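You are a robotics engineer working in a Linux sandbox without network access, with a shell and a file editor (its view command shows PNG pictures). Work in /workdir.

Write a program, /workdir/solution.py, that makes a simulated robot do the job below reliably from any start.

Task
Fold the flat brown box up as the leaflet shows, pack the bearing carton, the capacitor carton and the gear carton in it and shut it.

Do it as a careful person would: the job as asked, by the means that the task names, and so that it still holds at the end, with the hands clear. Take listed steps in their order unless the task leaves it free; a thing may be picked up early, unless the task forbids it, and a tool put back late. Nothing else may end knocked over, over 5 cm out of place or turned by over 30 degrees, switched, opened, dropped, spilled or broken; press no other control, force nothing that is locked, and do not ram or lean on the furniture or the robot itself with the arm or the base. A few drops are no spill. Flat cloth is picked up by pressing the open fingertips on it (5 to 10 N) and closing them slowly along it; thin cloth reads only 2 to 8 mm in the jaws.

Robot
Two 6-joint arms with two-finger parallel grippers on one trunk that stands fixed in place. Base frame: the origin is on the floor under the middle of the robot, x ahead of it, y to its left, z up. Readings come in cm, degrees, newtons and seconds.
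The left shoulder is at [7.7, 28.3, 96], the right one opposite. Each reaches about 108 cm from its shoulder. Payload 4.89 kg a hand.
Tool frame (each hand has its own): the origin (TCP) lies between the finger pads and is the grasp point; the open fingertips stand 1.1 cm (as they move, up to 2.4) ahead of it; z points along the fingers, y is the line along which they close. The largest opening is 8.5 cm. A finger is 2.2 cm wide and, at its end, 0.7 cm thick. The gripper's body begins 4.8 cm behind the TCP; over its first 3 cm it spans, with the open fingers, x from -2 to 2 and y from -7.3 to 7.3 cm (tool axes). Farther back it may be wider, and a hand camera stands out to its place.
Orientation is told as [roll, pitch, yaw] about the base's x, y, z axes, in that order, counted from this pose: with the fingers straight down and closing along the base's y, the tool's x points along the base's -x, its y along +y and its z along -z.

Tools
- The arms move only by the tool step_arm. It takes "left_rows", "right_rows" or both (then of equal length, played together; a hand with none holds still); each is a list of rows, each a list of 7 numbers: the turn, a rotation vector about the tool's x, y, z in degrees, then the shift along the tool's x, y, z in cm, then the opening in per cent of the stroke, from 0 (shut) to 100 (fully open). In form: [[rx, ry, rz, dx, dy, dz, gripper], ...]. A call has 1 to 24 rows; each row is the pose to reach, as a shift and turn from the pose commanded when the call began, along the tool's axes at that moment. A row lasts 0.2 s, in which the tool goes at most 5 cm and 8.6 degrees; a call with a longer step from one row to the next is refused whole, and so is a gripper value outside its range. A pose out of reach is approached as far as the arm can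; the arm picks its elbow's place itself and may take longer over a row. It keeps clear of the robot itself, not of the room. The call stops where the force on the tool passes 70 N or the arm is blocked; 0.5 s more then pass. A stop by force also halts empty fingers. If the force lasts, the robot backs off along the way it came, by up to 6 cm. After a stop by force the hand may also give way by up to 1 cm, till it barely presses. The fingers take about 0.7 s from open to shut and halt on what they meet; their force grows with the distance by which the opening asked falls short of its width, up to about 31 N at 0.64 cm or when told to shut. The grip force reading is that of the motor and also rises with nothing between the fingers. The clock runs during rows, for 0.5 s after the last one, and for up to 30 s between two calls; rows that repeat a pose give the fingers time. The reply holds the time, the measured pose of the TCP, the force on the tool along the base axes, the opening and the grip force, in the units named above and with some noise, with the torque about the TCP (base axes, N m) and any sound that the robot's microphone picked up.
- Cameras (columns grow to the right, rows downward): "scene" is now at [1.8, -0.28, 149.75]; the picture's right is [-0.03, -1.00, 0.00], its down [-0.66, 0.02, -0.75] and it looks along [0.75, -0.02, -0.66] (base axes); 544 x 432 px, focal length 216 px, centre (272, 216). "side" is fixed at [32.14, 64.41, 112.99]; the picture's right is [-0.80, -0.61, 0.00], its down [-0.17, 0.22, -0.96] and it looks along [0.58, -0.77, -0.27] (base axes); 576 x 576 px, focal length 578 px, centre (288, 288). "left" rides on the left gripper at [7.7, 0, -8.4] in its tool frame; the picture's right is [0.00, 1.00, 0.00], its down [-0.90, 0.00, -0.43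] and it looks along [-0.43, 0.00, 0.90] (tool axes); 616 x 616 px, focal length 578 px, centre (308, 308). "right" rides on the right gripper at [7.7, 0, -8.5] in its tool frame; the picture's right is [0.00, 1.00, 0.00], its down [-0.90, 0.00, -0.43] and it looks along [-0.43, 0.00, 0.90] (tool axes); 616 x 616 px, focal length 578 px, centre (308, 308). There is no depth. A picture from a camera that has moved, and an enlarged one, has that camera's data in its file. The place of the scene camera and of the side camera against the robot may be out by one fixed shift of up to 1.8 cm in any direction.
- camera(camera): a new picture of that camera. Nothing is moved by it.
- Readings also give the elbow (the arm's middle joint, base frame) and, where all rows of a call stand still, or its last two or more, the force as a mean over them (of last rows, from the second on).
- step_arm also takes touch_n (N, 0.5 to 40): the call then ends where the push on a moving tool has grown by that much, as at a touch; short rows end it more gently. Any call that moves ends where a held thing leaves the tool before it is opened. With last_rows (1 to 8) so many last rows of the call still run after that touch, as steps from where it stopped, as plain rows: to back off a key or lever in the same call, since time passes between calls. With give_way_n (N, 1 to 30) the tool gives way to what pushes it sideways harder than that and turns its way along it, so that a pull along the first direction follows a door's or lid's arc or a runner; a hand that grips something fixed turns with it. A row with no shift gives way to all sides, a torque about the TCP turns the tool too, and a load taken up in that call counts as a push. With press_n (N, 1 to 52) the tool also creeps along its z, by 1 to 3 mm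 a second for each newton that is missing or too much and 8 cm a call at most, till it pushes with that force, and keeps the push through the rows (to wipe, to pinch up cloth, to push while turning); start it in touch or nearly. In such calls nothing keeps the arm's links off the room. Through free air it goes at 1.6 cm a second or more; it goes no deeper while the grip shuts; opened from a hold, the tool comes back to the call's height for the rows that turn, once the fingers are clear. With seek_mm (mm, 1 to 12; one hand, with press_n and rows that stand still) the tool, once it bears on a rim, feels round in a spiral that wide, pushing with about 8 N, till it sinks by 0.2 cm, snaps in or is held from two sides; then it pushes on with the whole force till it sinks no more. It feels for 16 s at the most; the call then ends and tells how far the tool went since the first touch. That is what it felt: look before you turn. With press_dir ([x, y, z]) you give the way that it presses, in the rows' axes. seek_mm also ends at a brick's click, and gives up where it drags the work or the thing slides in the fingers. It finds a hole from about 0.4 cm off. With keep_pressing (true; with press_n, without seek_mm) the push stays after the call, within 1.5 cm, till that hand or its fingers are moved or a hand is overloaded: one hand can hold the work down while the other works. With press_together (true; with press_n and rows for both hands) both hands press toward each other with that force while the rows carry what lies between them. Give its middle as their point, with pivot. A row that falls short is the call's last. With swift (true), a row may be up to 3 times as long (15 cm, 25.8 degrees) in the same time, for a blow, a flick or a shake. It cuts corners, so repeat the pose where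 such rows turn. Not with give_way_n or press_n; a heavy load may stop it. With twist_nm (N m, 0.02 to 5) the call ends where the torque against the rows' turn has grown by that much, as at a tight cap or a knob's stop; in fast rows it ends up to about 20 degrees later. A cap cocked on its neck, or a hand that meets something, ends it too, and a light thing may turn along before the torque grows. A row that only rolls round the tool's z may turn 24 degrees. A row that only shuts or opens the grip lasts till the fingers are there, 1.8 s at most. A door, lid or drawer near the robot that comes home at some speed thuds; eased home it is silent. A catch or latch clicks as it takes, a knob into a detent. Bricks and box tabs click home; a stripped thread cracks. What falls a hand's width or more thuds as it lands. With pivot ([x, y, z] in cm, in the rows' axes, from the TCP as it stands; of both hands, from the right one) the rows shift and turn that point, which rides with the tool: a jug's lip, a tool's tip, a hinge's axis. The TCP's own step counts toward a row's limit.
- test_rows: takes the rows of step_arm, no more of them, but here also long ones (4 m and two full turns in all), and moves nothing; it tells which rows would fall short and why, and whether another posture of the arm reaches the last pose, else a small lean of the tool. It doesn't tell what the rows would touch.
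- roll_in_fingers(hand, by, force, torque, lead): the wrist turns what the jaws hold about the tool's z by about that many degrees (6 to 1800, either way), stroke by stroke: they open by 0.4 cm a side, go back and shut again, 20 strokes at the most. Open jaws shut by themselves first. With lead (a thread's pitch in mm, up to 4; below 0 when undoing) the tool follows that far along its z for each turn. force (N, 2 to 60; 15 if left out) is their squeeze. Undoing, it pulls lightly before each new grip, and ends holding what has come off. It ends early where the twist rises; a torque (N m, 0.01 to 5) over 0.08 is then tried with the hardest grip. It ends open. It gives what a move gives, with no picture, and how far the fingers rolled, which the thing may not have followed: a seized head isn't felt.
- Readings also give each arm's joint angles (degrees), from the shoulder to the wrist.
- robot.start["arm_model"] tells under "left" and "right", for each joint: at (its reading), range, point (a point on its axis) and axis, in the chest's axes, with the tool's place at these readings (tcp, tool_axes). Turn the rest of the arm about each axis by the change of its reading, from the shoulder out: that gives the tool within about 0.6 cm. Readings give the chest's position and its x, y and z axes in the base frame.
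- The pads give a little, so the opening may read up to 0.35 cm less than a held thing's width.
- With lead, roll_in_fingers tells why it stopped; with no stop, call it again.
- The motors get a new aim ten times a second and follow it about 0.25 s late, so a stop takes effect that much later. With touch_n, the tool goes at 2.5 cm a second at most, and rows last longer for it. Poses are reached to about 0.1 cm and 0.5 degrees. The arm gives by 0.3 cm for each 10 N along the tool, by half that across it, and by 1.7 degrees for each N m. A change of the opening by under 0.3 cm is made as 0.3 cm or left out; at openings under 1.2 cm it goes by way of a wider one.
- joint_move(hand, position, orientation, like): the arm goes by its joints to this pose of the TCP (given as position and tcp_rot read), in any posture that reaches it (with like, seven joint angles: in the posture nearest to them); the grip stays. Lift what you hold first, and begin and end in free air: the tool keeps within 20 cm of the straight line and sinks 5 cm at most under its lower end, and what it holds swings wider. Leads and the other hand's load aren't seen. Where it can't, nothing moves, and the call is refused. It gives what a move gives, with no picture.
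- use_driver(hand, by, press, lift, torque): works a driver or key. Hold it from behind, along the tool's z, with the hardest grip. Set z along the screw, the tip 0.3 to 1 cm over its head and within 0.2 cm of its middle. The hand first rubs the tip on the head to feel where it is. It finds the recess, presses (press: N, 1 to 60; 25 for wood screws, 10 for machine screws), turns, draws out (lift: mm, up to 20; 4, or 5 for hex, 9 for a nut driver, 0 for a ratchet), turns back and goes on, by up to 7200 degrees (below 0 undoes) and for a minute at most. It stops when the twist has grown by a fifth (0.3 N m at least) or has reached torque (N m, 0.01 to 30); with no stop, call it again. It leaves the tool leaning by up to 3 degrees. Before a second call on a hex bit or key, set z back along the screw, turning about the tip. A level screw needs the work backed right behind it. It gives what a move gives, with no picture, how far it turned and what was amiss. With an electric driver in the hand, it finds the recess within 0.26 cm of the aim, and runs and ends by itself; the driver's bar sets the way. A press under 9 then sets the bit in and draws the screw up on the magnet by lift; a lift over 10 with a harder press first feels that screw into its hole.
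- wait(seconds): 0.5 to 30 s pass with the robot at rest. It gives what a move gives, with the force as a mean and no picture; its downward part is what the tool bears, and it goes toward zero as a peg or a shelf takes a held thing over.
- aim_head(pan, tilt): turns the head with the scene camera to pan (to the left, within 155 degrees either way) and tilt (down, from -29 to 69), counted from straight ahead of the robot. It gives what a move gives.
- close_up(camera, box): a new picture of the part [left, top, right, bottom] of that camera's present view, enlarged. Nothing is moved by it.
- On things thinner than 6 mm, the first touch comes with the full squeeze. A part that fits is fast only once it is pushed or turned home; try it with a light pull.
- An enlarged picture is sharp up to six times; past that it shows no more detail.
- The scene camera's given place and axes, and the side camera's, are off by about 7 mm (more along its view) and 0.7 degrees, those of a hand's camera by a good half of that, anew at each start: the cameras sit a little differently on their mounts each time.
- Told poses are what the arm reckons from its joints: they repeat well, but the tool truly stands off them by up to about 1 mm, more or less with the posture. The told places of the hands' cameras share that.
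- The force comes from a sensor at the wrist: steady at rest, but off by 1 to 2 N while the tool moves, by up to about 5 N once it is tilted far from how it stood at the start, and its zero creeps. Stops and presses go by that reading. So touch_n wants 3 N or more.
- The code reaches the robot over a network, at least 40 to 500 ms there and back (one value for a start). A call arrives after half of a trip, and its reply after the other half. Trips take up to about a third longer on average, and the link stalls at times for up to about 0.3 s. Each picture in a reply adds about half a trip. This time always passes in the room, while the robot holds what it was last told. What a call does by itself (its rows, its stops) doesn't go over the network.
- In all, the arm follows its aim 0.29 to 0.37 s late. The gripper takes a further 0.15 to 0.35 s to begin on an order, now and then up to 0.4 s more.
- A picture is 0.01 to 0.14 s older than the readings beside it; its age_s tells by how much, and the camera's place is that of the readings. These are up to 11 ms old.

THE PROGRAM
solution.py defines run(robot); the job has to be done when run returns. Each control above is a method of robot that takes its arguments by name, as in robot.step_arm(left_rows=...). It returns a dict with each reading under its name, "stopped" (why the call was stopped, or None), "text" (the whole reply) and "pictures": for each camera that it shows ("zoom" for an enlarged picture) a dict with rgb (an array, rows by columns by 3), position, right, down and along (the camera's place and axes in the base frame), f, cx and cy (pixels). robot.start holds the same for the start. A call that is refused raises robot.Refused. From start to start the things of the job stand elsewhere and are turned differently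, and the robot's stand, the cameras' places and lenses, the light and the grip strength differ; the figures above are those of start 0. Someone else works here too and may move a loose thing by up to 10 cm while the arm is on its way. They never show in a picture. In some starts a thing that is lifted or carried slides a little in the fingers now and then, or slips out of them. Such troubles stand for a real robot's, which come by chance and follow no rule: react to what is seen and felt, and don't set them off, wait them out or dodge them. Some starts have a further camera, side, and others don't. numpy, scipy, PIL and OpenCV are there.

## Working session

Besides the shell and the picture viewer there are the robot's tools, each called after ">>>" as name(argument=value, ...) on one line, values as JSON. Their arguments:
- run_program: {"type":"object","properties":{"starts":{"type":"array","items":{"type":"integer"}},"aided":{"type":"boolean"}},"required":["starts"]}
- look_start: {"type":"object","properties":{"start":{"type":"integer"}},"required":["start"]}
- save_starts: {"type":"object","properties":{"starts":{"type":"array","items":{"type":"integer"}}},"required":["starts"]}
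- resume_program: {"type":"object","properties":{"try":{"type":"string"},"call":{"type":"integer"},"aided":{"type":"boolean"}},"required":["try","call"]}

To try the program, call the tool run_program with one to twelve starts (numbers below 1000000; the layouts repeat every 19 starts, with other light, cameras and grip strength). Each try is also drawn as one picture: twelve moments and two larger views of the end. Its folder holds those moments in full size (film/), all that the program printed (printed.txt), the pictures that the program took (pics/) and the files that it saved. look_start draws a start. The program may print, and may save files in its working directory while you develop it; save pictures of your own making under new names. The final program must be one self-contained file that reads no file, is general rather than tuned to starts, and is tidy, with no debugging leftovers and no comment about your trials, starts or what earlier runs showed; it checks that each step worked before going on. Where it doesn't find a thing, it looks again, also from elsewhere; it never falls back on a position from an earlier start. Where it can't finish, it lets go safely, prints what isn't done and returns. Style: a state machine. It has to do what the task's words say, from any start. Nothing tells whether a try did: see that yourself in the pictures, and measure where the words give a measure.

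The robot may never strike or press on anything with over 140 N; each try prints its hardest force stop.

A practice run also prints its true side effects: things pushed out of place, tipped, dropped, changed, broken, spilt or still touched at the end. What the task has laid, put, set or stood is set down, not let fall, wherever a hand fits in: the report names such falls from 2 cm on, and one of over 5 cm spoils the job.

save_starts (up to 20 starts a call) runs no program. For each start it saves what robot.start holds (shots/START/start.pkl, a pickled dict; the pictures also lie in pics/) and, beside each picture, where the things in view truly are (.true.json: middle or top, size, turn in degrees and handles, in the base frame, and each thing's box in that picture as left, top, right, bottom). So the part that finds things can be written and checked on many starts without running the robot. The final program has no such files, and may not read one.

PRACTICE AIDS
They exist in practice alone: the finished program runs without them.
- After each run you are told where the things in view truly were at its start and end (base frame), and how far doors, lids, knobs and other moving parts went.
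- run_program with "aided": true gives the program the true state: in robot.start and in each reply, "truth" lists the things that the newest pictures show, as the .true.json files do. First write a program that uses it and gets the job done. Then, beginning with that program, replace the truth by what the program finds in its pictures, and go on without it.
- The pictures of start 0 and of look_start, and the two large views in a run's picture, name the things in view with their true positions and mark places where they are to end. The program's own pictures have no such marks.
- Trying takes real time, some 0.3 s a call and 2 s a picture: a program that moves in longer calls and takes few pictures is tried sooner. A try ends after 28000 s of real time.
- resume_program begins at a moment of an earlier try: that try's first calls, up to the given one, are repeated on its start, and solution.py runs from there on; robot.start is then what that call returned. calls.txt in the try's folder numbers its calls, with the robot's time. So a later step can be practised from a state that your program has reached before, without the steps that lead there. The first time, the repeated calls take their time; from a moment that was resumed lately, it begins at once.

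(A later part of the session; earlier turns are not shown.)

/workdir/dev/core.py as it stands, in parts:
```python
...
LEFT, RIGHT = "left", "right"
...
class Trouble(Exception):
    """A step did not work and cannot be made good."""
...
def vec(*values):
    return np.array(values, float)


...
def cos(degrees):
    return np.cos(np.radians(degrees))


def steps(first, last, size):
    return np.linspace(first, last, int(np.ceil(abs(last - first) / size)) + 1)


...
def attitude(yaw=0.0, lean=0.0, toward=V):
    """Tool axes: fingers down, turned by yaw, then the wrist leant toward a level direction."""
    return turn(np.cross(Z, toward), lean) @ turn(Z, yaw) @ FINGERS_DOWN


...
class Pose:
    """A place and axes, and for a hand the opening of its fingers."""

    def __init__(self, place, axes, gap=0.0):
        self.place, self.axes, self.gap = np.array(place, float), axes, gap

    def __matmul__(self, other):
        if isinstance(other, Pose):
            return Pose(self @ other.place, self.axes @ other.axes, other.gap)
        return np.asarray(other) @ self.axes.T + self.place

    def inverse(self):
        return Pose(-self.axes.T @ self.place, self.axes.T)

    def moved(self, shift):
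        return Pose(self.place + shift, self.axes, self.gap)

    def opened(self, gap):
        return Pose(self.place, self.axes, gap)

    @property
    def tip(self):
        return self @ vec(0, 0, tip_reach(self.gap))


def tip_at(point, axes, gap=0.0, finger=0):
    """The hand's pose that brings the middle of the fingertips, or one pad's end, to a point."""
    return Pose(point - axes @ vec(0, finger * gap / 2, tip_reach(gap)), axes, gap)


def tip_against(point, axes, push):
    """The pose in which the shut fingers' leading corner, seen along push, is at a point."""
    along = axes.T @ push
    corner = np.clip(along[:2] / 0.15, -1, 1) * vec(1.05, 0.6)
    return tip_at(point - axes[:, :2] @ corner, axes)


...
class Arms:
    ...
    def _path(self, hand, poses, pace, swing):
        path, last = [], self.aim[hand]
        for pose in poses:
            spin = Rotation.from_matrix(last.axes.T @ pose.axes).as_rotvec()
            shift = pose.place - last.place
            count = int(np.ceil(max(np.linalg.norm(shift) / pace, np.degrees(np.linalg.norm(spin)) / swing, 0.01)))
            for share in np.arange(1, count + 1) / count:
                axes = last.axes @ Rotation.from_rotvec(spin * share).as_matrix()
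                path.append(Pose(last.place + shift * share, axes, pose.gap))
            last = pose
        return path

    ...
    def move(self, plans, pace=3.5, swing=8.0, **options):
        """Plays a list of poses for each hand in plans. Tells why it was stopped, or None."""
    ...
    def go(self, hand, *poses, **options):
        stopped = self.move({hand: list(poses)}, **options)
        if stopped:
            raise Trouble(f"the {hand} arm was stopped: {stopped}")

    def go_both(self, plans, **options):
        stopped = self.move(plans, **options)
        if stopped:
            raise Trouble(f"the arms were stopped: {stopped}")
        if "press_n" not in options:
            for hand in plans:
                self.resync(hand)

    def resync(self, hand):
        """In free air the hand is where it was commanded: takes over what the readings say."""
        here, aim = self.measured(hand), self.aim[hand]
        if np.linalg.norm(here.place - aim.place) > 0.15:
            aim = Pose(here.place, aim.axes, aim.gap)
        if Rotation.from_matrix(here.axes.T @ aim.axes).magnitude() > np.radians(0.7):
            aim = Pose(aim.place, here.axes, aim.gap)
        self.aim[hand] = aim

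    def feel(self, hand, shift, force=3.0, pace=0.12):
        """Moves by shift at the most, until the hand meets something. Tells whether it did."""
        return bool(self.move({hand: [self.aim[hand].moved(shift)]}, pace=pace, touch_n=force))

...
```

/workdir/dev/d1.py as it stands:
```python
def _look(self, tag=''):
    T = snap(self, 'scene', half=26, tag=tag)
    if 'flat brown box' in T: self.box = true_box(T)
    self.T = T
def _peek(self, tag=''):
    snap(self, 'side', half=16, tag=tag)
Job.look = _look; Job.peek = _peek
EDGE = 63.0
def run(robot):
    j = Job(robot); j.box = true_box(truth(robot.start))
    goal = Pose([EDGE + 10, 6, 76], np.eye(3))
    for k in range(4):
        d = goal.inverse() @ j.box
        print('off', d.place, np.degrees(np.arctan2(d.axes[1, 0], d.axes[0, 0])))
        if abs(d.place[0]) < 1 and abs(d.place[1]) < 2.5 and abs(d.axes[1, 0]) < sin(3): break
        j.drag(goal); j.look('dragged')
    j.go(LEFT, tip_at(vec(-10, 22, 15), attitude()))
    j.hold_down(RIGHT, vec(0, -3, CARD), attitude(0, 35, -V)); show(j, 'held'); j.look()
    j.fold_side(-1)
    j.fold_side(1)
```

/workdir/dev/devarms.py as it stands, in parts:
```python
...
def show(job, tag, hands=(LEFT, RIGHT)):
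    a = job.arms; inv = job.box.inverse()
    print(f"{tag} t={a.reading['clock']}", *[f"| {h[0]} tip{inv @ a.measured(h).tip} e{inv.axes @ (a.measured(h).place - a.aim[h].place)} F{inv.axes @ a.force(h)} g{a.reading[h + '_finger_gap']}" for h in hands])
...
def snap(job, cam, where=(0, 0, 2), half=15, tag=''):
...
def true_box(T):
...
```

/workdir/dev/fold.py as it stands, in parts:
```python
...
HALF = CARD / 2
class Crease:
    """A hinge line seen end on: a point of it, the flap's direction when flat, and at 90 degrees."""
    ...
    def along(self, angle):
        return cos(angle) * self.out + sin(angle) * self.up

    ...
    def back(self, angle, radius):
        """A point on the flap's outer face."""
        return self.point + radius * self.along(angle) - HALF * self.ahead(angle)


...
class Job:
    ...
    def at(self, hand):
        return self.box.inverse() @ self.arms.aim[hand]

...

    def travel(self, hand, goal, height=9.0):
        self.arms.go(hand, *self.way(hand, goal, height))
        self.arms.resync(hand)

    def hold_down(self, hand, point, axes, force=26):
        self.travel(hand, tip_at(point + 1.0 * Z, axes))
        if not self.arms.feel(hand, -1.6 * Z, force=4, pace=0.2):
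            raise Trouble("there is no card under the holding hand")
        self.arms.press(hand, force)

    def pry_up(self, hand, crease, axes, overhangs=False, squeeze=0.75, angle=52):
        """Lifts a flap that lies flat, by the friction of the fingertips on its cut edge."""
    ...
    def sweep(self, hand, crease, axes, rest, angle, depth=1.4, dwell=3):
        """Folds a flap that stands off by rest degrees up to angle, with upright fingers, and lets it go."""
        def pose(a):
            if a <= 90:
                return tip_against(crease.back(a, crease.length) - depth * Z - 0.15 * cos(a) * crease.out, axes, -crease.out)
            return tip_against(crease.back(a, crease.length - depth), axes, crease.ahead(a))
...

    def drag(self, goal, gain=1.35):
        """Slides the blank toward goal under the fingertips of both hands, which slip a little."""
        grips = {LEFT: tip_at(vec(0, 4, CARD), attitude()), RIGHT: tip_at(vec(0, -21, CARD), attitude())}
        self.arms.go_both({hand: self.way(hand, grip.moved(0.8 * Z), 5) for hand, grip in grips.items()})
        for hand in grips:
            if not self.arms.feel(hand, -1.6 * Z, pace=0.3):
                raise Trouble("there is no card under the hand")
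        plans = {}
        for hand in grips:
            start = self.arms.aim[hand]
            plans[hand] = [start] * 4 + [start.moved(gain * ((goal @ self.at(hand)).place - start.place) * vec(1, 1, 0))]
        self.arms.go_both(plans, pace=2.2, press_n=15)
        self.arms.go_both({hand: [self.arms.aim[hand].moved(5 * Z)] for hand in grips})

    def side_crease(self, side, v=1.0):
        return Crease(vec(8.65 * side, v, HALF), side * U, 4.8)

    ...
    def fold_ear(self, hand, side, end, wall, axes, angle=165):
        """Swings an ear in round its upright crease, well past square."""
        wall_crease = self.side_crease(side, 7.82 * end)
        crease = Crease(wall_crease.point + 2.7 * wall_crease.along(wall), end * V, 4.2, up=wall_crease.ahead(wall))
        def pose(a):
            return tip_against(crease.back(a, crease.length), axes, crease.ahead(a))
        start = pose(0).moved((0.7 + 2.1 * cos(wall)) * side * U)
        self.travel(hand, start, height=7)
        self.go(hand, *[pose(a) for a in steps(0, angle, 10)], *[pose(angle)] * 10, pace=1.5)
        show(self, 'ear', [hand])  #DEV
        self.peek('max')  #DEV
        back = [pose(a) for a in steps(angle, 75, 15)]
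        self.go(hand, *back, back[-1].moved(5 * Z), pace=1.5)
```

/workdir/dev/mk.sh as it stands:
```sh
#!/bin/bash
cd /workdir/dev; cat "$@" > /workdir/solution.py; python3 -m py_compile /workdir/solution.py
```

>>> run_program(starts=[0], aided=true)

```text
start 0: the program crashed; ended at 71 s after 41 calls; force stops 0; side effects: spares box is still touched; picture: runs/015_start0/film.png
truly, at the start (base frame, cm): flat brown box middle [81.0, 0.3, 76.1], turned 161.0 degrees; bearing carton middle [100.8, 11.0, 77.2], turned -95.0 degrees; flat brown box inside top [81.0, 0.1, 76.3], turned 161.0 degrees; capacitor carton middle [99.9, 1.7, 77.3], turned -103.0 degrees; gear carton middle [97.9, -7.9, 77.1], turned -91.0 degrees; flat brown box right lid wing middle [64.7, -16.3, 76.1], turned to 0.0 degrees (shut 90.0, open 0.0); flat brown box right back ear middle [67.2, -6.1, 76.1], turned to 0.0 degrees (shut 90.0, open 0.0); flat brown box lid middle [74.3, -19.2, 76.1], turned to 0.0 degrees (shut 90.0, open 0.0); flat brown box lid flap middle [71.2, -28.3, 76.1], turned to 0.0 degrees (shut 90.0, open 0.0); flat brown box right front ear middle [74.0, 14.0, 76.1], turned to -0.0 degrees (shut 90.0, open 0.0); flat brown box back wall middle [77.6, -9.7, 76.1], turned to -0.0 degrees (shut 90.0, open 0.0); flat brown box right side middle [70.5, 3.9, 76.1], turned to 0.0 degrees (shut 90.0, open 0.0); test block lid middle [97.3, 35.0, 79.0], turned to -0.0 degrees (shut 0.0, open 100.0); flat brown box inner wall middle [86.2, 15.4, 76.1], turned to 0.0 degrees (shut 90.0, open 0.0); flat brown box wall top middle [85.3, 12.9, 76.1], turned to -0.0 degrees (shut 90.0, open 0.0); quick-connect test block middle [98.0, 35.0, 78.1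], turned -90.0 degrees
truly, at the end (base frame, cm): flat brown box middle [76.5, 5.6, 76.1], turned 171.0 degrees; bearing carton middle [100.8, 11.0, 77.2], turned -95.0 degrees; flat brown box inside top [76.5, 5.5, 76.3], turned 171.0 degrees; capacitor carton middle [99.9, 1.7, 77.3], turned -103.0 degrees; gear carton middle [97.9, -7.9, 77.1], turned -91.0 degrees; flat brown box back wall middle [74.8, -4.8, 76.2], turned to 0.3 degrees (shut 90.0, open 0.0); flat brown box left side middle [87.4, 3.9, 76.2], turned to 0.4 degrees (shut 90.0, open 0.0); flat brown box right side middle [67.3, 7.1, 78.5], turned to 73.5 degrees (shut 90.0, open 0.0); flat brown box right back ear middle [65.6, -3.3, 78.4], turned to -0.3 degrees (shut 90.0, open 0.0); flat brown box left back ear middle [85.7, -6.5, 76.2], turned to 0.6 degrees (shut 90.0, open 0.0); flat brown box left front ear middle [89.1, 14.5, 76.2], turned to 0.3 degrees (shut 90.0, open 0.0); flat brown box front wall middle [78.2, 16.1, 76.2], turned to 0.0 degrees (shut 90.0, open 0.0); flat brown box lid middle [73.2, -14.7, 76.2], turned to -0.3 degrees (shut 90.0, open 0.0); flat brown box right front ear middle [69.0, 17.7, 78.5], turned to 0.0 degrees (shut 90.0, open 0.0); flat brown box wall top middle [78.6, 18.8, 76.2], turned to 0.0 degrees (shut 90.0, open 0.0); flat brown box right lid wing middle [63.2, -13.4, 76.2], turned to 0.7 degrees (shut 90.0, open 0.0)
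truly, parts that move: flat brown box right lid wing turns from 90 (shut) to 0 (open) degrees: 0 at the start, 0 to 0.8 on the way, 0.7 at the end; flat brown box right back ear turns from 90 (shut) to 0 (open) degrees: 0 at the start, -0.3 to 0.6 on the way, -0.3 at the end; flat brown box lid turns from 90 (shut) to 0 (open) degrees: 0 at the start, -0.3 to 0.1 on the way, -0.3 at the end; flat brown box lid flap turns from 90 (shut) to 0 (open) degrees: 0 at the start, 0 to 0.6 on the way, 0.6 at the end; flat brown box right front ear turns from 90 (shut) to 0 (open) degrees: -0 at the start, -0 to 0.3 on the way, 0 at the end; flat brown box back wall turns from 90 (shut) to 0 (open) degrees: -0 at the start, -0.1 to 0.3 on the way, 0.3 at the end; flat brown box right side turns from 90 (shut) to 0 (open) degrees: 0 at the start, 0 to 133 on the way, 73.5 at the end; test block lid turns from 0 (shut) to 100 (open) degrees: -0 at the start, -0 to -0 on the way, -0 at the end
off [ 8.  -5.7  0. ] -18.694754935291268
     > dragged box[-4.06  2.64  0.2 ] yaw -14.0 tilt 0 nBE=1 FLAP=1 nW=1 unseen:fS,fFE,fBE
off [ 5.  -1.9  0. ] -13.911820714810913
     > dragged box[-1.67  0.93  0.2 ] yaw -10.0 tilt 0 fBE=1 FLAP=1 nW=1 unseen:fS,fFE,nBE
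off [ 3.6 -0.6  0. ] -10.317087667994574
     > dragged box[-0.66  0.29  0.1 ] yaw -8.0 tilt 0 fBE=1 FLAP=1 nW=1 unseen:fS,fFE,nBE
off [ 3.  -0.2  0. ] -8.058514781259047
     > dragged box[-0.1  -0.01  0.2 ] yaw -8.0 tilt 0 fBE=1 FLAP=1 nW=1 unseen:fS,fFE,nBE
held t=46.5 | l tip[-9.99 21.95 15.12] e[ 0.02 -0.06  0.12] F[ 0.66 -0.04 -0.55] g0.0 | r tip[-0.   -3.05  0.46] e[-0.01 -0.07 -0.15] F[-4.23 -2.88 21.32] g0.0
     >  box[0.  0.  0.1] yaw -8.0 tilt 0 nBE=1 fBE=1 unseen:IW,FLAP,nW
edge t=52.8 | l tip[-14.58   0.98  -0.74] e[-0.   -0.03  0.06] F[-1.7  -0.14  0.2 ] g0.0
     > pried box[ 0.62 -0.11  0.1 ] yaw -9.0 tilt 0 nS=16 nBE=1 fBE=1 nW=1 unseen:IW,FLAP,fW
swept t=62.4 | l tip[-7.47  0.95  2.78] e[-0.05 -0.05  0.12] F[-2.86 -1.53  2.76] g0.0
     > max box[0.  0.  0.1] yaw -9.0 tilt 0 nS=133 fBE=1 unseen:FLAP,nW,fW
     > side box[0.  0.  0.1] yaw -9.0 tilt 0 nS=74 fBE=1 nW=1 unseen:IW,FLAP,fW
   NOTE 68.2 ['left hand out of reach, approached as far as the arm can: row 9 (row 9: joint 3 at its end (1 is at the shoulder); short by 2.7 cm and 0.0 degrees)']
Traceback (most recent call last):
  File "solution.py", line 404, in run
    j.fold_side(1)
    ~~~~~~~~~~~^^^
  File "solution.py", line 321, in fold_side
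    self.pry_up(LEFT, crease, attitude(), overhangs=side < 0)
    ~~~~~~~~~~~^^^^^^^^^^^^^^^^^^^^^^^^^^^^^^^^^^^^^^^^^^^^^^
  File "solution.py", line 277, in pry_up
    raise Trouble("no bench")
<run_path>.Trouble: no bench
```

```bash
cd /workdir/dev
python3 - <<'EOF'
s=open('fold.py').read()
a=s.index('    def drag(self, goal'); b=s.index('    def side_crease')
s=s[:a]+'''    def slide_blank(self, goal):
        """Takes the blank lightly between the fingertips at its two ends and slides it to goal."""
        inward = {LEFT: -V, RIGHT: V}
        ends = {LEFT: vec(0, 18.2, 0.8), RIGHT: vec(0, -32.3, 0.8)}
        self.arms.go_both({hand: self.way(hand, tip_against(ends[hand] - 1.8 * inward[hand], attitude(), inward[hand]), 6)
                           for hand in ends})
        for hand in ends:
            if self.arms.feel(hand, -1.0 * Z, pace=0.15):
                show(self, 'table', [hand])  #DEV
                self.go(hand, self.at(hand).moved(0.05 * Z))
        self.arms.go_both({hand: [self.box @ self.at(hand).moved(1.4 * inward[hand])] for hand in ends}, pace=0.7)
        if not self.arms.move({hand: [self.box @ self.at(hand).moved(1.0 * inward[hand])] for hand in ends}, pace=0.06, touch_n=3):
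            raise Trouble("the blank is not between the hands")
        show(self, 'squeezed')  #DEV
        grips = {hand: self.at(hand) for hand in ends}
        way = self.box.toward(goal, 12)
        self.arms.go_both({hand: [pose @ grips[hand] for pose in way] for hand in ends})
        self.box = goal
        show(self, 'carried')  #DEV
        free = {hand: grips[hand].moved(-0.8 * inward[hand]) for hand in ends}
        self.arms.go_both({hand: [goal @ free[hand], goal @ free[hand].moved(6 * Z)] for hand in ends}, pace=2.0)

'''+s[b:]
open('fold.py','w').write(s)
s=open('core.py').read()
s=s.replace('''    @property
    def tip(self):''','''    def toward(self, goal, count):
        """So many poses in even steps from this one to goal."""
        spin = Rotation.from_matrix(self.axes.T @ goal.axes).as_rotvec()
        return [Pose(self.place + share * (goal.place - self.place),
                     self.axes @ Rotation.from_rotvec(share * spin).as_matrix(), goal.gap)
                for share in np.arange(1, count + 1) / count]

    def angle_to(self, other):
        return np.degrees(Rotation.from_matrix(self.axes.T @ other.axes).magnitude())

    @property
    def tip(self):''')
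a=s.index('            spin = Rotation.from_matrix(last.axes.T @ pose.axes).as_rotvec()'); b=s.index('            last = pose\n')
s=s[:a]+'''            rows = max(np.linalg.norm(pose.place - last.place) / pace, last.angle_to(pose) / swing, 0.01)
            path += last.toward(pose, int(np.ceil(rows)))
'''+s[b:]
s=s.replace("if Rotation.from_matrix(here.axes.T @ aim.axes).magnitude() > np.radians(0.7):","if here.angle_to(aim) > 0.7:")
open('core.py','w').write(s)
EOF
sed -i 's/j.drag(goal)/j.slide_blank(goal)/' d1.py
./mk.sh core.py fold.py devarms.py d1.py
```

```text
(no output)
```

>>> run_program(starts=[0], aided=true)

```text
start 0: the program ran to its end; ended at 70 s after 36 calls; force stops 0; side effects: spares box is still touched; picture: runs/016_start0/film.png
truly, at the start (base frame, cm): flat brown box middle [81.0, 0.3, 76.1], turned 161.0 degrees; bearing carton middle [100.8, 11.0, 77.2], turned -95.0 degrees; flat brown box inside top [81.0, 0.1, 76.3], turned 161.0 degrees; capacitor carton middle [99.9, 1.7, 77.3], turned -103.0 degrees; gear carton middle [97.9, -7.9, 77.1], turned -91.0 degrees; flat brown box right lid wing middle [64.7, -16.3, 76.1], turned to 0.0 degrees (shut 90.0, open 0.0); flat brown box right back ear middle [67.2, -6.1, 76.1], turned to 0.0 degrees (shut 90.0, open 0.0); flat brown box lid middle [74.3, -19.2, 76.1], turned to 0.0 degrees (shut 90.0, open 0.0); flat brown box lid flap middle [71.2, -28.3, 76.1], turned to 0.0 degrees (shut 90.0, open 0.0); flat brown box right front ear middle [74.0, 14.0, 76.1], turned to -0.0 degrees (shut 90.0, open 0.0); flat brown box back wall middle [77.6, -9.7, 76.1], turned to -0.0 degrees (shut 90.0, open 0.0); flat brown box right side middle [70.5, 3.9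, 76.1], turned to 0.0 degrees (shut 90.0, open 0.0); test block lid middle [97.3, 35.0, 79.0], turned to -0.0 degrees (shut 0.0, open 100.0); flat brown box inner wall middle [86.2, 15.4, 76.1], turned to 0.0 degrees (shut 90.0, open 0.0); flat brown box wall top middle [85.3, 12.9, 76.1], turned to -0.0 degrees (shut 90.0, open 0.0); quick-connect test block middle [98.0, 35.0, 78.1], turned -90.0 degrees
truly, at the end (base frame, cm): flat brown box middle [73.6, 5.9, 76.1], turned 179.0 degrees; bearing carton middle [100.8, 11.0, 77.2], turned -95.0 degrees; flat brown box inside top [73.6, 5.8, 76.3], turned 179.0 degrees; capacitor carton middle [99.9, 1.7, 77.3], turned -103.0 degrees; gear carton middle [97.9, -7.9, 77.1], turned -91.0 degrees; flat brown box back wall middle [73.5, -4.6, 76.2], turned to 0.3 degrees (shut 90.0, open 0.0); flat brown box left side middle [83.0, 5.8, 78.4], turned to 72.4 degrees (shut 90.0, open 0.0); flat brown box right side middle [64.3, 6.1, 78.5], turned to 73.9 degrees (shut 90.0, open 0.0); flat brown box left back ear middle [82.9, -4.7, 78.4], turned to -0.2 degrees (shut 90.0, open 0.0); flat brown box right back ear middle [64.2, -4.5, 78.4], turned to -0.2 degrees (shut 90.0, open 0.0); flat brown box left front ear middle [83.2, 16.6, 78.4], turned to -0.2 degrees (shut 90.0, open 0.0); flat brown box front wall middle [73.8, 16.5, 76.2], turned to 0.3 degrees (shut 90.0, open 0.0); flat brown box lid middle [73.4, -14.7, 76.2], turned to -0.3 degrees (shut 90.0, open 0.0); flat brown box wall top middle [73.8, 19.3, 76.2], turned to -0.0 degrees (shut 90.0, open 0.0); flat brown box right front ear middle [64.4, 16.8, 78.5], turned to -0.1 degrees (shut 90.0, open 0.0); flat brown box left lid wing middle [83.4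, -15.1, 76.2], turned to -0.0 degrees (shut 90.0, open 0.0)
truly, parts that move: flat brown box right lid wing turns from 90 (shut) to 0 (open) degrees: 0 at the start, 0 to 0 on the way, -0 at the end; flat brown box right back ear turns from 90 (shut) to 0 (open) degrees: 0 at the start, -0.2 to 0.2 on the way, -0.2 at the end; flat brown box lid turns from 90 (shut) to 0 (open) degrees: 0 at the start, -0.3 to 0.2 on the way, -0.3 at the end; flat brown box lid flap turns from 90 (shut) to 0 (open) degrees: 0 at the start, 0 to 0 on the way, -0 at the end; flat brown box right front ear turns from 90 (shut) to 0 (open) degrees: -0 at the start, -0.1 to -0 on the way, -0.1 at the end; flat brown box back wall turns from 90 (shut) to 0 (open) degrees: -0 at the start, -0 to 0.3 on the way, 0.3 at the end; flat brown box right side turns from 90 (shut) to 0 (open) degrees: 0 at the start, 0 to 133.7 on the way, 73.9 at the end; test block lid turns from 0 (shut) to 100 (open) degrees: -0 at the start, -0 to -0 on the way, -0 at the end
off [ 8.  -5.7  0. ] -18.694754935291268
table t=5.4 | l tip[ 0.03 20.57 -0.06] e[ 0.03 -0.03  0.  ] F[0.35 0.22 0.7 ] g0.0
table t=8.6 | r tip[  0.   -34.7    0.06] e[ 0.01 -0.01  0.  ] F[-0.22 -0.29  0.9 ] g0.0
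squeezed t=13.7 | l tip[ 0.02 18.74 -0.02] e[ 0.01 -0.   -0.01] F[ 0.47  1.43 -0.3 ] g0.0 | r tip[  0.05 -32.83   0.05] e[ 0.06 -0.   -0.06] F[-0.44 -1.2   0.5 ] g0.0
carried t=16.8 | l tip[ 0.07 18.79 -0.02] e[ 0.06  0.05 -0.01] F[ 0.8  0.2 -0.1] g0.0 | r tip[  0.02 -32.83   0.13] e[0.02 0.   0.02] F[ 0.  -0.6  0.4] g0.0
     > dragged box[0.6 0.  0.1] yaw -1.0 tilt 0  unseen:nBE,fBE,BW
off [0.6 0.  0. ] -1.0697605543524036
held t=27.8 | l tip[-10.06  22.04  14.97] e[-0.06  0.04 -0.03] F[0.25 0.06 0.15] g0.0 | r tip[ 0.09 -2.98  0.45] e[ 0.08 -0.   -0.15] F[-4.94 -1.99 21.41] g0.0
     >  box[0.  0.  0.1] yaw -1.0 tilt 0  unseen:IW,FLAP,nW
edge t=34.3 | l tip[-14.58   1.04  -0.82] e[ 0.    0.04 -0.02] F[-0.3   0.09  0.3 ] g0.0
     > pried box[ 0.4  -0.09  0.1 ] yaw -2.0 tilt 0 nS=18 unseen:IW,FLAP,nW
swept t=43.9 | l tip[-7.5   0.99  2.68] e[-0.1  -0.01  0.02] F[-2.6   1.29  3.02] g0.0
     > max box[0.  0.  0.1] yaw -2.0 tilt 0 nS=134 unseen:FLAP,nW,fW
     > side box[0.  0.  0.1] yaw -2.0 tilt 0 nS=74 unseen:IW,FLAP,nW
table t=52.9 | l tip[15.22  0.99 -0.05] e[ 0.02 -0.01  0.  ] F[ 1.21 -0.16  1.9 ] g0.0
edge t=56.3 | l tip[14.45  0.97  0.  ] e[-0.   -0.03  0.01] F[1.28 0.64 0.3 ] g0.0
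     > pried box[-0.4  -0.01  0.1 ] yaw -1.0 tilt 0 nS=74 fS=18 unseen:IW,FLAP,nW
swept t=66.6 | l tip[7.58 1.04 2.79] e[0.17 0.04 0.13] F[2.9  0.85 3.9 ] g0.0
     > max box[0.  0.  0.1] yaw -1.0 tilt 0 nS=74 fS=131 unseen:FLAP,nW,fW
     > side box[0.  0.  0.1] yaw -1.0 tilt 0 nS=74 fS=72 unseen:IW,FLAP,nW
```

```bash
cd /workdir/dev; cat >> devarms.py <<'EOF'
def _look(self, tag=''):
    T = snap(self, 'scene', half=26, tag=tag)
    if 'flat brown box' in T: self.box = true_box(T)
    self.T = T
def _peek(self, tag=''):
    snap(self, 'side', half=16, tag=tag)
Job.look = _look; Job.peek = _peek
def resumed(robot):
    j = Job(robot); j.box = Pose([73, 6, 76], np.eye(3)); j.look('resumed'); return j
EOF
cat > d1.py <<'EOF'
def run(robot):
    j = resumed(robot)
    j.fold_ear(LEFT, 1, 1, 73, attitude()); j.peek('ear')
    j.fold_ear(LEFT, -1, 1, 73, attitude()); j.peek('ear')
    j.look()
EOF
./mk.sh core.py fold.py devarms.py d1.py
```

```text
(no output)
```

>>> resume_program(try="016_start0", call=36, aided=true)

```text
start 0: the program ran to its end; ended at 96 s after 16 calls; force stops 0; side effects: spares box is still touched; picture: runs/017_start0/film.png
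truly, at the start (base frame, cm): flat brown box middle [81.0, 0.3, 76.1], turned 161.0 degrees; bearing carton middle [100.8, 11.0, 77.2], turned -95.0 degrees; flat brown box inside top [81.0, 0.1, 76.3], turned 161.0 degrees; capacitor carton middle [99.9, 1.7, 77.3], turned -103.0 degrees; gear carton middle [97.9, -7.9, 77.1], turned -91.0 degrees; flat brown box right lid wing middle [64.7, -16.3, 76.1], turned to 0.0 degrees (shut 90.0, open 0.0); flat brown box right back ear middle [67.2, -6.1, 76.1], turned to 0.0 degrees (shut 90.0, open 0.0); flat brown box lid middle [74.3, -19.2, 76.1], turned to 0.0 degrees (shut 90.0, open 0.0); flat brown box lid flap middle [71.2, -28.3, 76.1], turned to 0.0 degrees (shut 90.0, open 0.0); flat brown box right front ear middle [74.0, 14.0, 76.1], turned to -0.0 degrees (shut 90.0, open 0.0); flat brown box back wall middle [77.6, -9.7, 76.1], turned to -0.0 degrees (shut 90.0, open 0.0); flat brown box right side middle [70.5, 3.9, 76.1], turned to 0.0 degrees (shut 90.0, open 0.0); test block lid middle [97.3, 35.0, 79.0], turned to -0.0 degrees (shut 0.0, open 100.0); flat brown box inner wall middle [86.2, 15.4, 76.1], turned to 0.0 degrees (shut 90.0, open 0.0); flat brown box wall top middle [85.3, 12.9, 76.1], turned to -0.0 degrees (shut 90.0, open 0.0); quick-connect test block middle [98.0, 35.0, 78.1], turned -90.0 degrees
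truly, at the end (base frame, cm): flat brown box middle [73.7, 5.9, 76.1], turned 179.0 degrees; bearing carton middle [100.8, 11.0, 77.2], turned -95.0 degrees; flat brown box inside top [73.7, 5.8, 76.3], turned 179.0 degrees; capacitor carton middle [99.9, 1.7, 77.3], turned -103.0 degrees; gear carton middle [97.9, -7.9, 77.1], turned -91.0 degrees; flat brown box back wall middle [73.5, -4.6, 76.2], turned to 0.3 degrees (shut 90.0, open 0.0); flat brown box right front ear middle [66.9, 13.8, 79.5], turned to 91.0 degrees (shut 90.0, open 0.0); flat brown box left side middle [83.3, 5.8, 78.3], turned to 65.1 degrees (shut 90.0, open 0.0); flat brown box right side middle [64.1, 6.1, 78.4], turned to 67.1 degrees (shut 90.0, open 0.0); flat brown box left back ear middle [83.2, -4.7, 78.3], turned to -0.2 degrees (shut 90.0, open 0.0); flat brown box right back ear middle [64.0, -4.5, 78.3], turned to -0.2 degrees (shut 90.0, open 0.0); flat brown box front wall middle [73.8, 16.5, 76.2], turned to 0.3 degrees (shut 90.0, open 0.0); flat brown box wall top middle [73.8, 19.3, 76.2], turned to -0.0 degrees (shut 90.0, open 0.0); flat brown box left front ear middle [80.8, 13.7, 79.6], turned to 89.1 degrees (shut 90.0, open 0.0); flat brown box inner wall middle [73.8, 22.0, 76.2], turned to -0.0 degrees (shut 90.0, open 0.0); flat brown box lid middle [73.4, -14.7, 76.2], turned to -0.3 degrees (shut 90.0, open 0.0)
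truly, parts that move: flat brown box right lid wing turns from 90 (shut) to 0 (open) degrees: 0 at the start, 0 to 0 on the way, -0 at the end; flat brown box right back ear turns from 90 (shut) to 0 (open) degrees: 0 at the start, -0.2 to 0.2 on the way, -0.2 at the end; flat brown box lid turns from 90 (shut) to 0 (open) degrees: 0 at the start, -0.3 to 0.2 on the way, -0.3 at the end; flat brown box lid flap turns from 90 (shut) to 0 (open) degrees: 0 at the start, 0 to 0 on the way, -0 at the end; flat brown box right front ear turns from 90 (shut) to 0 (open) degrees: -0 at the start, -0.1 to 162.3 on the way, 91 at the end; flat brown box back wall turns from 90 (shut) to 0 (open) degrees: -0 at the start, -0 to 0.3 on the way, 0.3 at the end; flat brown box right side turns from 90 (shut) to 0 (open) degrees: 0 at the start, 0 to 133.7 on the way, 67.1 at the end; test block lid turns from 0 (shut) to 100 (open) degrees: -0 at the start, -0 to -0 on the way, -0 at the end
     > resumed box[ 0.6 -0.1  0.1] yaw -1.0 tilt 0 nS=74 fS=72 unseen:IW,FLAP,nW
ear t=79.2 | l tip[7.13 4.38 3.13] e[-0.08 -0.01  0.04] F[-0.52  0.37  0.63] g0.0
     > max box[0.1 0.  0.1] yaw -1.0 tilt 0 nS=74 fS=65 fFE=159 unseen:FLAP,nW,fW
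     > ear box[0.1 0.  0.1] yaw -1.0 tilt 0 nS=74 fS=65 fFE=89 unseen:FLAP,nW,fW
ear t=92.3 | l tip[-7.24  4.4   3.09] e[-0.03 -0.   -0.  ] F[ 0.24 -0.29  0.78] g0.0
     > max box[0.1 0.  0.1] yaw -1.0 tilt 0 nS=68 fS=65 nFE=162 fFE=89 unseen:FLAP,nW,fW
     > ear box[0.1 0.  0.1] yaw -1.0 tilt 0 nS=67 fS=65 nFE=91 fFE=89 unseen:FLAP,nW,fW
     >  box[0.1 0.  0.1] yaw -1.0 tilt 0 nS=67 fS=65 nFE=91 fFE=89 unseen:FLAP,nW,fW
```

```bash
cd /workdir
for r in 008 009 010 011 012; do echo == $r; grep -E "nS=|fS=|side" runs/${r}_start4/printed.txt | cut -c1-200 | tail -22; done
```

```text
== 008
    box [65.9, 4.3, 76.1] yaw -179.0 tilt 0 :: back wall=0 front wall=0 inner wall=-0 left back ear=0 left front ear=0 left side=0 right back ear=0 right front ear=0 right lid wing=-0 right side=8 wal
    box [66.0, 4.3, 76.1] yaw -179.0 tilt 0 :: back wall=0 front wall=0 inner wall=-0 left back ear=0 left front ear=0 left side=0 right back ear=0 right front ear=0 right lid wing=-0 right side=15 wa
    box [66.0, 4.3, 76.1] yaw -179.0 tilt 0 :: back wall=0 front wall=0 inner wall=-0 left back ear=0 left front ear=0 left side=0 right back ear=0 right front ear=0 right lid wing=-0 right side=2 wal
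    box [66.0, 4.3, 76.1] yaw -179.0 tilt 0 :: back wall=0 front wall=0 inner wall=-0 left back ear=0 left front ear=0 left side=0 right back ear=0 right front ear=0 right lid wing=-0 right side=2 wal
    box [66.0, 4.3, 76.1] yaw -179.0 tilt 0 :: back wall=0 front wall=0 inner wall=-0 left back ear=0 left front ear=0 left side=0 right back ear=0 right front ear=0 right lid wing=-0 right side=2 wal
== 009
    box [65.9, 4.3, 76.1] yaw -178.0 tilt 0 :: back wall=0 front wall=0 inner wall=-0 left back ear=0 left front ear=0 left side=0 right back ear=0 right front ear=0 right lid wing=-0 right side=0 wal
    box [65.9, 4.3, 76.1] yaw -178.0 tilt 0 :: back wall=0 front wall=0 inner wall=-0 left back ear=0 left front ear=0 left side=0 right back ear=0 right front ear=0 right lid wing=-0 right side=8 wal
    box [66.0, 4.3, 76.1] yaw -178.0 tilt 0 :: back wall=0 front wall=0 inner wall=-0 left back ear=0 left front ear=0 left side=0 right back ear=0 right front ear=0 right lid wing=-0 right side=0 wal
    box [66.0, 4.3, 76.1] yaw -178.0 tilt 0 :: back wall=0 front wall=0 inner wall=-0 left back ear=0 left front ear=0 left side=0 right back ear=0 right front ear=0 right lid wing=-0 right side=0 wal
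    box [66.0, 4.3, 76.1] yaw -178.0 tilt 0 :: back wall=0 front wall=0 inner wall=-0 left back ear=0 left front ear=0 left side=0 right back ear=0 right front ear=0 right lid wing=-0 right side=0 wal
    box [66.0, 4.3, 76.1] yaw -178.0 tilt 0 :: back wall=0 front wall=0 inner wall=-0 left back ear=0 left front ear=0 left side=0 right back ear=0 right front ear=0 right lid wing=-0 right side=0 wal
== 010
    box [60.2, 3.9, 76.1] yaw -175.0 tilt 0 :: back wall=0 front wall=0 inner wall=-0 left back ear=0 left front ear=0 left side=0 right back ear=0 right front ear=0 right lid wing=0 right side=0 wall
    box [60.3, 3.9, 76.1] yaw -174.0 tilt 0 :: back wall=0 front wall=0 inner wall=-0 left back ear=0 left front ear=0 left side=0 right back ear=0 right front ear=0 right lid wing=0 right side=41 wal
    box [60.3, 3.9, 76.1] yaw -174.0 tilt 0 :: back wall=0 front wall=0 inner wall=-0 left back ear=0 left front ear=0 left side=0 right back ear=0 right front ear=0 right lid wing=0 right side=21 wal
    box [60.3, 3.9, 76.1] yaw -174.0 tilt 0 :: back wall=0 front wall=0 inner wall=-0 left back ear=0 left front ear=0 left side=0 right back ear=0 right front ear=0 right lid wing=0 right side=62 wal
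    box [60.3, 3.9, 76.1] yaw -174.0 tilt 0 :: back wall=0 front wall=0 inner wall=-0 left back ear=0 left front ear=0 left side=0 right back ear=0 right front ear=0 right lid wing=0 right side=30 wal
    box [60.3, 3.9, 76.1] yaw -174.0 tilt 0 :: back wall=0 front wall=0 inner wall=-0 left back ear=0 left front ear=0 left side=0 right back ear=0 right front ear=0 right lid wing=0 right side=85 wal
    box [61.3, 4.2, 76.1] yaw -173.0 tilt 0 :: back wall=0 front wall=1 inner wall=-0 left back ear=0 left front ear=0 left side=0 right back ear=0 right front ear=0 right lid wing=0 right side=1 wall
    box [61.2, 4.2, 76.1] yaw -173.0 tilt 0 :: back wall=0 front wall=1 inner wall=-0 left back ear=0 left front ear=0 left side=0 right back ear=0 right front ear=0 right lid wing=0 right side=103 wa
    box [61.2, 4.1, 76.1] yaw -173.0 tilt 0 :: back wall=0 front wall=1 inner wall=-0 left back ear=0 left front ear=0 left side=0 right back ear=0 right front ear=0 right lid wing=0 right side=55 wal
    box [61.1, 4.1, 76.1] yaw -173.0 tilt 0 :: back wall=0 front wall=1 inner wall=-0 left back ear=0 left front ear=0 left side=0 right back ear=0 right front ear=0 right lid wing=0 right side=55 wal
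== 011
    box [66.1, 4.4, 76.1] yaw -179.0 tilt 0 :: back wall=0 front wall=0 inner wall=-0 left back ear=0 left front ear=0 left side=0 right back ear=0 right front ear=0 right lid wing=0 right side=64 wal
== 012
```

```bash
cd /workdir; grep -E "ear|BE|FE" runs/012_start4/printed.txt | sed -E 's/[a-z ]+=-?0 ?//g' | cut -c1-220 | tail -40; echo; grep -E "ear|BE|FE" runs/011_start4/printed.txt | sed -E 's/[a-z ]+=-?0 ?//g' | cut -c1-220 | tail -20
```

```text
    box [66.1, 4.4, 76.1] yaw -179.0 tilt 0 ::right side=64
```

```bash
cd /workdir; cut -c1-200 runs/012_start4/printed.txt | tail -60; ls runs/012_start4 runs/012_start4/pics | head -60
```

```text
residual 29.3 [66.1, 4.4, 76.1] -179.0 F [ 0.8 -0.8  1.6]
90 93.8 [66.1, 4.4, 76.1] -179.0 F [-6.43  0.21 -1.55]
res 47.3 [66.1, 4.4, 76.1] -179.0 F [0.4 0.  0.1]
90 92.6 [66.1, 4.4, 76.1] -179.0 F [-4.73  0.11  0.68]
held 92.8 [66.1, 4.3, 76.1] -179.0 F [-4.61  0.    0.62]
res 53.5 [66.1, 4.3, 76.1] -179.0 F [ 0.2 -0.2  0. ]
a130 135.5 [66.1, 4.3, 76.1] -179.0 F [-7.09 -0.64  2.44]
res 71.9 [66.1, 4.3, 76.1] -179.0 F [0.4 0.2 0.1]
a160 157.1 [66.2, 4.4, 76.1] -179.0 F [-23.93  -4.63  20.98]
res 84.0 [66.2, 4.4, 76.1] -179.0 F [ 0.4 -0.1 -0.1]
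a160 159.4 [66.2, 4.4, 76.1] -179.0 F [-11.55  -1.41  10.89]
res 89.5 [66.2, 4.3, 76.1] -179.0 F [ 0.   0.1 -0.2]
a160 159.5 [66.2, 4.3, 76.1] -179.0 F [-10.3   -1.58  10.9 ]
res 92.2 [66.2, 4.3, 76.1] -179.0 F [ 0.1  0.1 -0.5]
a175 161.6 [66.2, 4.3, 76.1] -179.0 F [-23.15  -5.37  27.22]
res 94.6 [66.2, 4.3, 76.1] -179.0 F [ 0.   0.2 -0.9]
pull 81.9 [65.7, 4.3, 76.1] -179.0 F [14.72  1.55  0.18]
res 82.3 [65.7, 4.3, 76.1] -179.0 F [ 0.3  0.2 -0.2]
pull 74.7 [65.1, 4.3, 76.3] -180.0 F [18.03  1.8   1.73]
res 80.2 [65.1, 4.3, 76.1] -180.0 F [-0.4  0.1 -0.5]
pull 47.9 [64.6, 4.3, 76.1] 179.0 F [5.87 0.73 0.76]
res 75.4 [64.7, 4.3, 76.1] 179.0 F [-0.5  0.2 -0.8]
runs/012_start4:
calls.txt
film
film.png
pics
printed.txt
solution.py

runs/012_start4/pics:
037_side.json
037_side.png
039_zoom.json
039_zoom.png
042_zoom.json
042_zoom.png
044_zoom.json
044_zoom.png
046_zoom.json
046_zoom.png
049_zoom.json
049_zoom.png
051_zoom.json
051_zoom.png
054_zoom.json
054_zoom.png
056_zoom.json
056_zoom.png
059_zoom.json
059_zoom.png
061_zoom.json
061_zoom.png
064_zoom.json
064_zoom.png
066_zoom.json
066_zoom.png
069_zoom.json
069_zoom.png
071_zoom.json
071_zoom.png
074_zoom.json
074_zoom.png
076_zoom.json
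076_zoom.png
079_zoom.json
079_zoom.png
081_zoom.json
081_zoom.png
084_zoom.json
084_zoom.png
086_zoom.json
086_zoom.png
089_zoom.json
089_zoom.png
091_zoom.json
091_zoom.png
```

```bash
cd /workdir/dev; python3 - <<'EOF'
s=open('fold.py').read()
s=s.replace("2.7 * wall_crease.along(wall), end * V, 4.2,","1.4 * wall_crease.along(wall), end * V, 4.7,").replace("(0.7 + 2.1 * cos(wall))","(0.7 + 3.4 * cos(wall))")
open('fold.py','w').write(s)
EOF
cat > d1.py <<'EOF'
def run(robot):
    j = resumed(robot)
    j.sweep(LEFT, j.side_crease(1), attitude(), 72, 150, dwell=15); j.peek('side')
    j.sweep(LEFT, j.side_crease(-1), attitude(), 74, 165, dwell=15); j.peek('side')
    j.fold_ear(LEFT, 1, 1, j.T['left side']['now'] + 8, attitude()); j.peek('ear')
    j.fold_ear(LEFT, -1, 1, 86, attitude()); j.peek('ear')
    j.look()
EOF
./mk.sh core.py fold.py devarms.py d1.py
```

```text
(no output)
```

>>> resume_program(try="016_start0", call=36, aided=true)

```text
start 0: the program crashed; ended at 111 s after 23 calls; force stops 1, the hardest at 89 N; side effects: spares box is still touched; spares box right front ear is still touched; picture: runs/018_start0/film.png
truly, at the start (base frame, cm): flat brown box middle [81.0, 0.3, 76.1], turned 161.0 degrees; bearing carton middle [100.8, 11.0, 77.2], turned -95.0 degrees; flat brown box inside top [81.0, 0.1, 76.3], turned 161.0 degrees; capacitor carton middle [99.9, 1.7, 77.3], turned -103.0 degrees; gear carton middle [97.9, -7.9, 77.1], turned -91.0 degrees; flat brown box right lid wing middle [64.7, -16.3, 76.1], turned to 0.0 degrees (shut 90.0, open 0.0); flat brown box right back ear middle [67.2, -6.1, 76.1], turned to 0.0 degrees (shut 90.0, open 0.0); flat brown box lid middle [74.3, -19.2, 76.1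], turned to 0.0 degrees (shut 90.0, open 0.0); flat brown box lid flap middle [71.2, -28.3, 76.1], turned to 0.0 degrees (shut 90.0, open 0.0); flat brown box right front ear middle [74.0, 14.0, 76.1], turned to -0.0 degrees (shut 90.0, open 0.0); flat brown box back wall middle [77.6, -9.7, 76.1], turned to -0.0 degrees (shut 90.0, open 0.0); flat brown box right side middle [70.5, 3.9, 76.1], turned to 0.0 degrees (shut 90.0, open 0.0); test block lid middle [97.3, 35.0, 79.0], turned to -0.0 degrees (shut 0.0, open 100.0); flat brown box inner wall middle [86.2, 15.4, 76.1], turned to 0.0 degrees (shut 90.0, open 0.0); flat brown box wall top middle [85.3, 12.9, 76.1], turned to -0.0 degrees (shut 90.0, open 0.0); quick-connect test block middle [98.0, 35.0, 78.1], turned -90.0 degrees
truly, at the end (base frame, cm): flat brown box middle [73.8, 5.9, 76.2], turned 179.0 degrees; bearing carton middle [100.8, 11.0, 77.2], turned -95.0 degrees; flat brown box inside top [73.8, 5.8, 76.3], turned 179.0 degrees; capacitor carton middle [99.9, 1.7, 77.3], turned -103.0 degrees; gear carton middle [97.9, -7.9, 77.1], turned -91.0 degrees; flat brown box right front ear middle [63.3, 16.4, 78.2], turned to -28.4 degrees (shut 90.0, open 0.0); flat brown box back wall middle [73.7, -4.6, 76.2], turned to 0.2 degrees (shut 90.0, open 0.0); flat brown box left side middle [82.9, 5.8, 78.5], turned to 77.9 degrees (shut 90.0, open 0.0); flat brown box right side middle [64.6, 6.0, 78.5], turned to 76.1 degrees (shut 90.0, open 0.0); flat brown box left back ear middle [83.0, -4.7, 78.5], turned to -3.3 degrees (shut 90.0, open 0.0); flat brown box wall top middle [73.9, 19.2, 76.2], turned to -0.0 degrees (shut 90.0, open 0.0); flat brown box right back ear middle [63.0, -4.0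, 78.1], turned to -34.9 degrees (shut 90.0, open 0.0); flat brown box front wall middle [73.9, 16.5, 76.2], turned to 0.1 degrees (shut 90.0, open 0.0); flat brown box inner wall middle [74.0, 21.9, 76.2], turned to -0.0 degrees (shut 90.0, open 0.0); flat brown box left front ear middle [80.2, 13.6, 79.1], turned to 91.1 degrees (shut 90.0, open 0.0); flat brown box lid middle [73.6, -14.7, 76.2], turned to -0.1 degrees (shut 90.0, open 0.0)
truly, parts that move: flat brown box right lid wing turns from 90 (shut) to 0 (open) degrees: 0 at the start, 0 to 0 on the way, 0 at the end; flat brown box right back ear turns from 90 (shut) to 0 (open) degrees: 0 at the start, -68.2 to 0 on the way, -34.9 at the end; flat brown box lid turns from 90 (shut) to 0 (open) degrees: 0 at the start, -0.3 to 0 on the way, -0.1 at the end; flat brown box lid flap turns from 90 (shut) to 0 (open) degrees: 0 at the start, 0 to 0 on the way, 0 at the end; flat brown box right front ear turns from 90 (shut) to 0 (open) degrees: -0 at the start, -68.2 to -0 on the way, -28.4 at the end; flat brown box back wall turns from 90 (shut) to 0 (open) degrees: -0 at the start, -0 to 0.3 on the way, 0.2 at the end; flat brown box right side turns from 90 (shut) to 0 (open) degrees: 0 at the start, 0 to 157.7 on the way, 76.1 at the end; test block lid turns from 0 (shut) to 100 (open) degrees: -0 at the start, -0 to -0 on the way, -0 at the end
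     > resumed box[ 0.6 -0.1  0.1] yaw -1.0 tilt 0 nS=74 fS=72 unseen:IW,FLAP,nW
swept t=77.7 | l tip[7.08 1.02 2.37] e[0.23 0.03 0.39] F[ 8.23 -0.44  5.95] g0.0
     > max box[0.  0.  0.1] yaw -1.0 tilt 0 nS=74 fS=142 fFE=-16 fBE=-16 unseen:FLAP,nW,fW
     > side box[0.  0.  0.1] yaw -1.0 tilt 0 nS=74 fS=83 fFE=-3 fBE=-3 unseen:IW,FLAP,nW
swept t=90.5 | l tip[-6.5   0.99  1.54] e[-0.05 -0.01  0.37] F[-5.11  1.67 10.83] g0.0
     > max box[0.1 0.  0.1] yaw -1.0 tilt 0 nS=158 fS=83 nFE=-68 fFE=-3 nBE=-68 fBE=-3 unseen:FLAP,nW,fW
     > side box[0.1 0.  0.1] yaw -1.0 tilt 0 nS=90 fS=83 nFE=-35 fFE=-3 nBE=-35 fBE=-3 unseen:IW,FLAP,nW
ear t=103.8 | l tip[6.4  3.89 1.76] e[-0.08 -0.03  0.  ] F[-0.58  0.36  0.7 ] g0.0
     > max box[0.1 0.  0.1] yaw -1.0 tilt 0 nS=90 fS=78 nFE=-35 fFE=163 nBE=-35 fBE=-3 unseen:FLAP,nW,fW
     > ear box[0.1 0.  0.1] yaw -1.0 tilt 0 nS=90 fS=78 nFE=-35 fFE=91 nBE=-35 fBE=-3 unseen:FLAP,nW,fW
   NOTE 110.8 ['stops so far: 1, the hardest at 89 N', 'stopped in row 3 (left hand): the force on the tool passed its limit at 89 N (the readings are from after the stop); the commanded pose is now the measured one']
Traceback (most recent call last):
  File "solution.py", line 413, in run
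    j.fold_ear(LEFT, -1, 1, 86, attitude()); j.peek('ear')
    ~~~~~~~~~~^^^^^^^^^^^^^^^^^^^^^^^^^^^^^
  File "solution.py", line 348, in fold_ear
    self.go(hand, *[pose(a) for a in steps(0, angle, 10)], *[pose(angle)] * 10, pace=1.5)
    ~~~~~~~^^^^^^^^^^^^^^^^^^^^^^^^^^^^^^^^^^^^^^^^^^^^^^^^^^^^^^^^^^^^^^^^^^^^^^^^^^^^^^
  File "solution.py", line 251, in go
    self.arms.go(hand, *[self.box @ pose for pose in poses], **options)
    ~~~~~~~~~~~~^^^^^^^^^^^^^^^^^^^^^^^^^^^^^^^^^^^^^^^^^^^^^^^^^^^^^^^
  File "solution.py", line 177, in go
    raise Trouble(f"the {hand} arm was stopped: {stopped}")
<run_path>.Trouble: the left arm was stopped: stopped in row 3 (left hand): the force on the tool passed its limit at 89 N (the readings are from after the stop); the commanded pose is now the measured one
```

```bash
cd /workdir/dev
python3 - <<'EOF'
s=open('fold.py').read()
a=s.index('    def travel(self'); b=s.index('    def hold_down')
s=s[:a]+'''    def travel(self, hand, goal, height=9.0):
        """Goes to the goal over the box, feeling its way down for the last stretch."""
        *over, last = self.way(hand, goal, max(height, goal.tip[2] + 0.1))
        self.arms.go(hand, *over)
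        self.arms.resync(hand)
        self.arms.go(hand, last, pace=0.5, touch_n=8)

'''+s[b:]
s+='''
    def raise_front_wall(self):
        whole = Crease(vec(0, 8.15, HALF), V, 10.05)
        self.pry_up(LEFT, whole, attitude(), squeeze=0.45, angle=45)
        self.peek('pried')

    def roll_front_wall(self, rest):
        whole = Crease(vec(0, 8.15, HALF), V, 10.05)
        gap = 4.6
        def lead(point):
            return tip_at(point + 0.7 * V, attitude(), gap, finger=-1)
        def pad(point, gap):
            return tip_at(point, attitude(), gap, finger=-1)
        lift = [lead(whole.back(a, whole.length) - 1.4 * Z - 0.15 * cos(a) * V) for a in steps(rest, 90, 8)]
        self.travel(LEFT, lift[0].moved(0.9 * V), height=7)
        self.go(LEFT, *lift, pace=1.5)
        show(self, 'up', [LEFT]); self.peek('up')  #DEV
        top = Crease(vec(0, 8.0, 5.05), Z, 5.2, up=-V)
        self.go(LEFT, *[lead(top.back(a, 4.2)) for a in steps(0, 80, 10)], pace=1.0)
        show(self, 'over', [LEFT]); self.peek('over')  #DEV
        self.go(LEFT, pad(vec(0, 8.45 - gap, 5.1), gap), pad(vec(0, 8.45 - gap, 2.6), gap), pace=0.5)
        show(self, 'down', [LEFT]); self.peek('down')  #DEV
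        self.go(LEFT, *[pad(vec(0, 8.35 - g, z), g) for g, z in zip(np.linspace(gap, 1.4, 9), np.linspace(2.6, 1.5, 9))], pace=0.5)
        show(self, 'in', [LEFT]); self.peek('in')  #DEV
        self.go(LEFT, self.at(LEFT).opened(0.0))
        show(self, 'shut', [LEFT]); self.peek('shut')  #DEV
'''
open('fold.py','w').write(s)
EOF
cat > d1.py <<'EOF'
def run(robot):
    j = resumed(robot)
    j.sweep(LEFT, j.side_crease(1), attitude(), 72, 150, dwell=15); j.peek('side')
    j.sweep(LEFT, j.side_crease(-1), attitude(), 74, 150, dwell=15); j.peek('side')
    j.fold_ear(LEFT, 1, 1, 87, attitude()); j.peek('ear')
    j.fold_ear(LEFT, -1, 1, 87, attitude()); j.peek('ear')
    j.look()
    j.raise_front_wall(); j.look()
    j.roll_front_wall(j.T['front wall']['now'] if 'front wall' in j.T else 18)
EOF
./mk.sh core.py fold.py devarms.py d1.py
```

```text
(no output)
```

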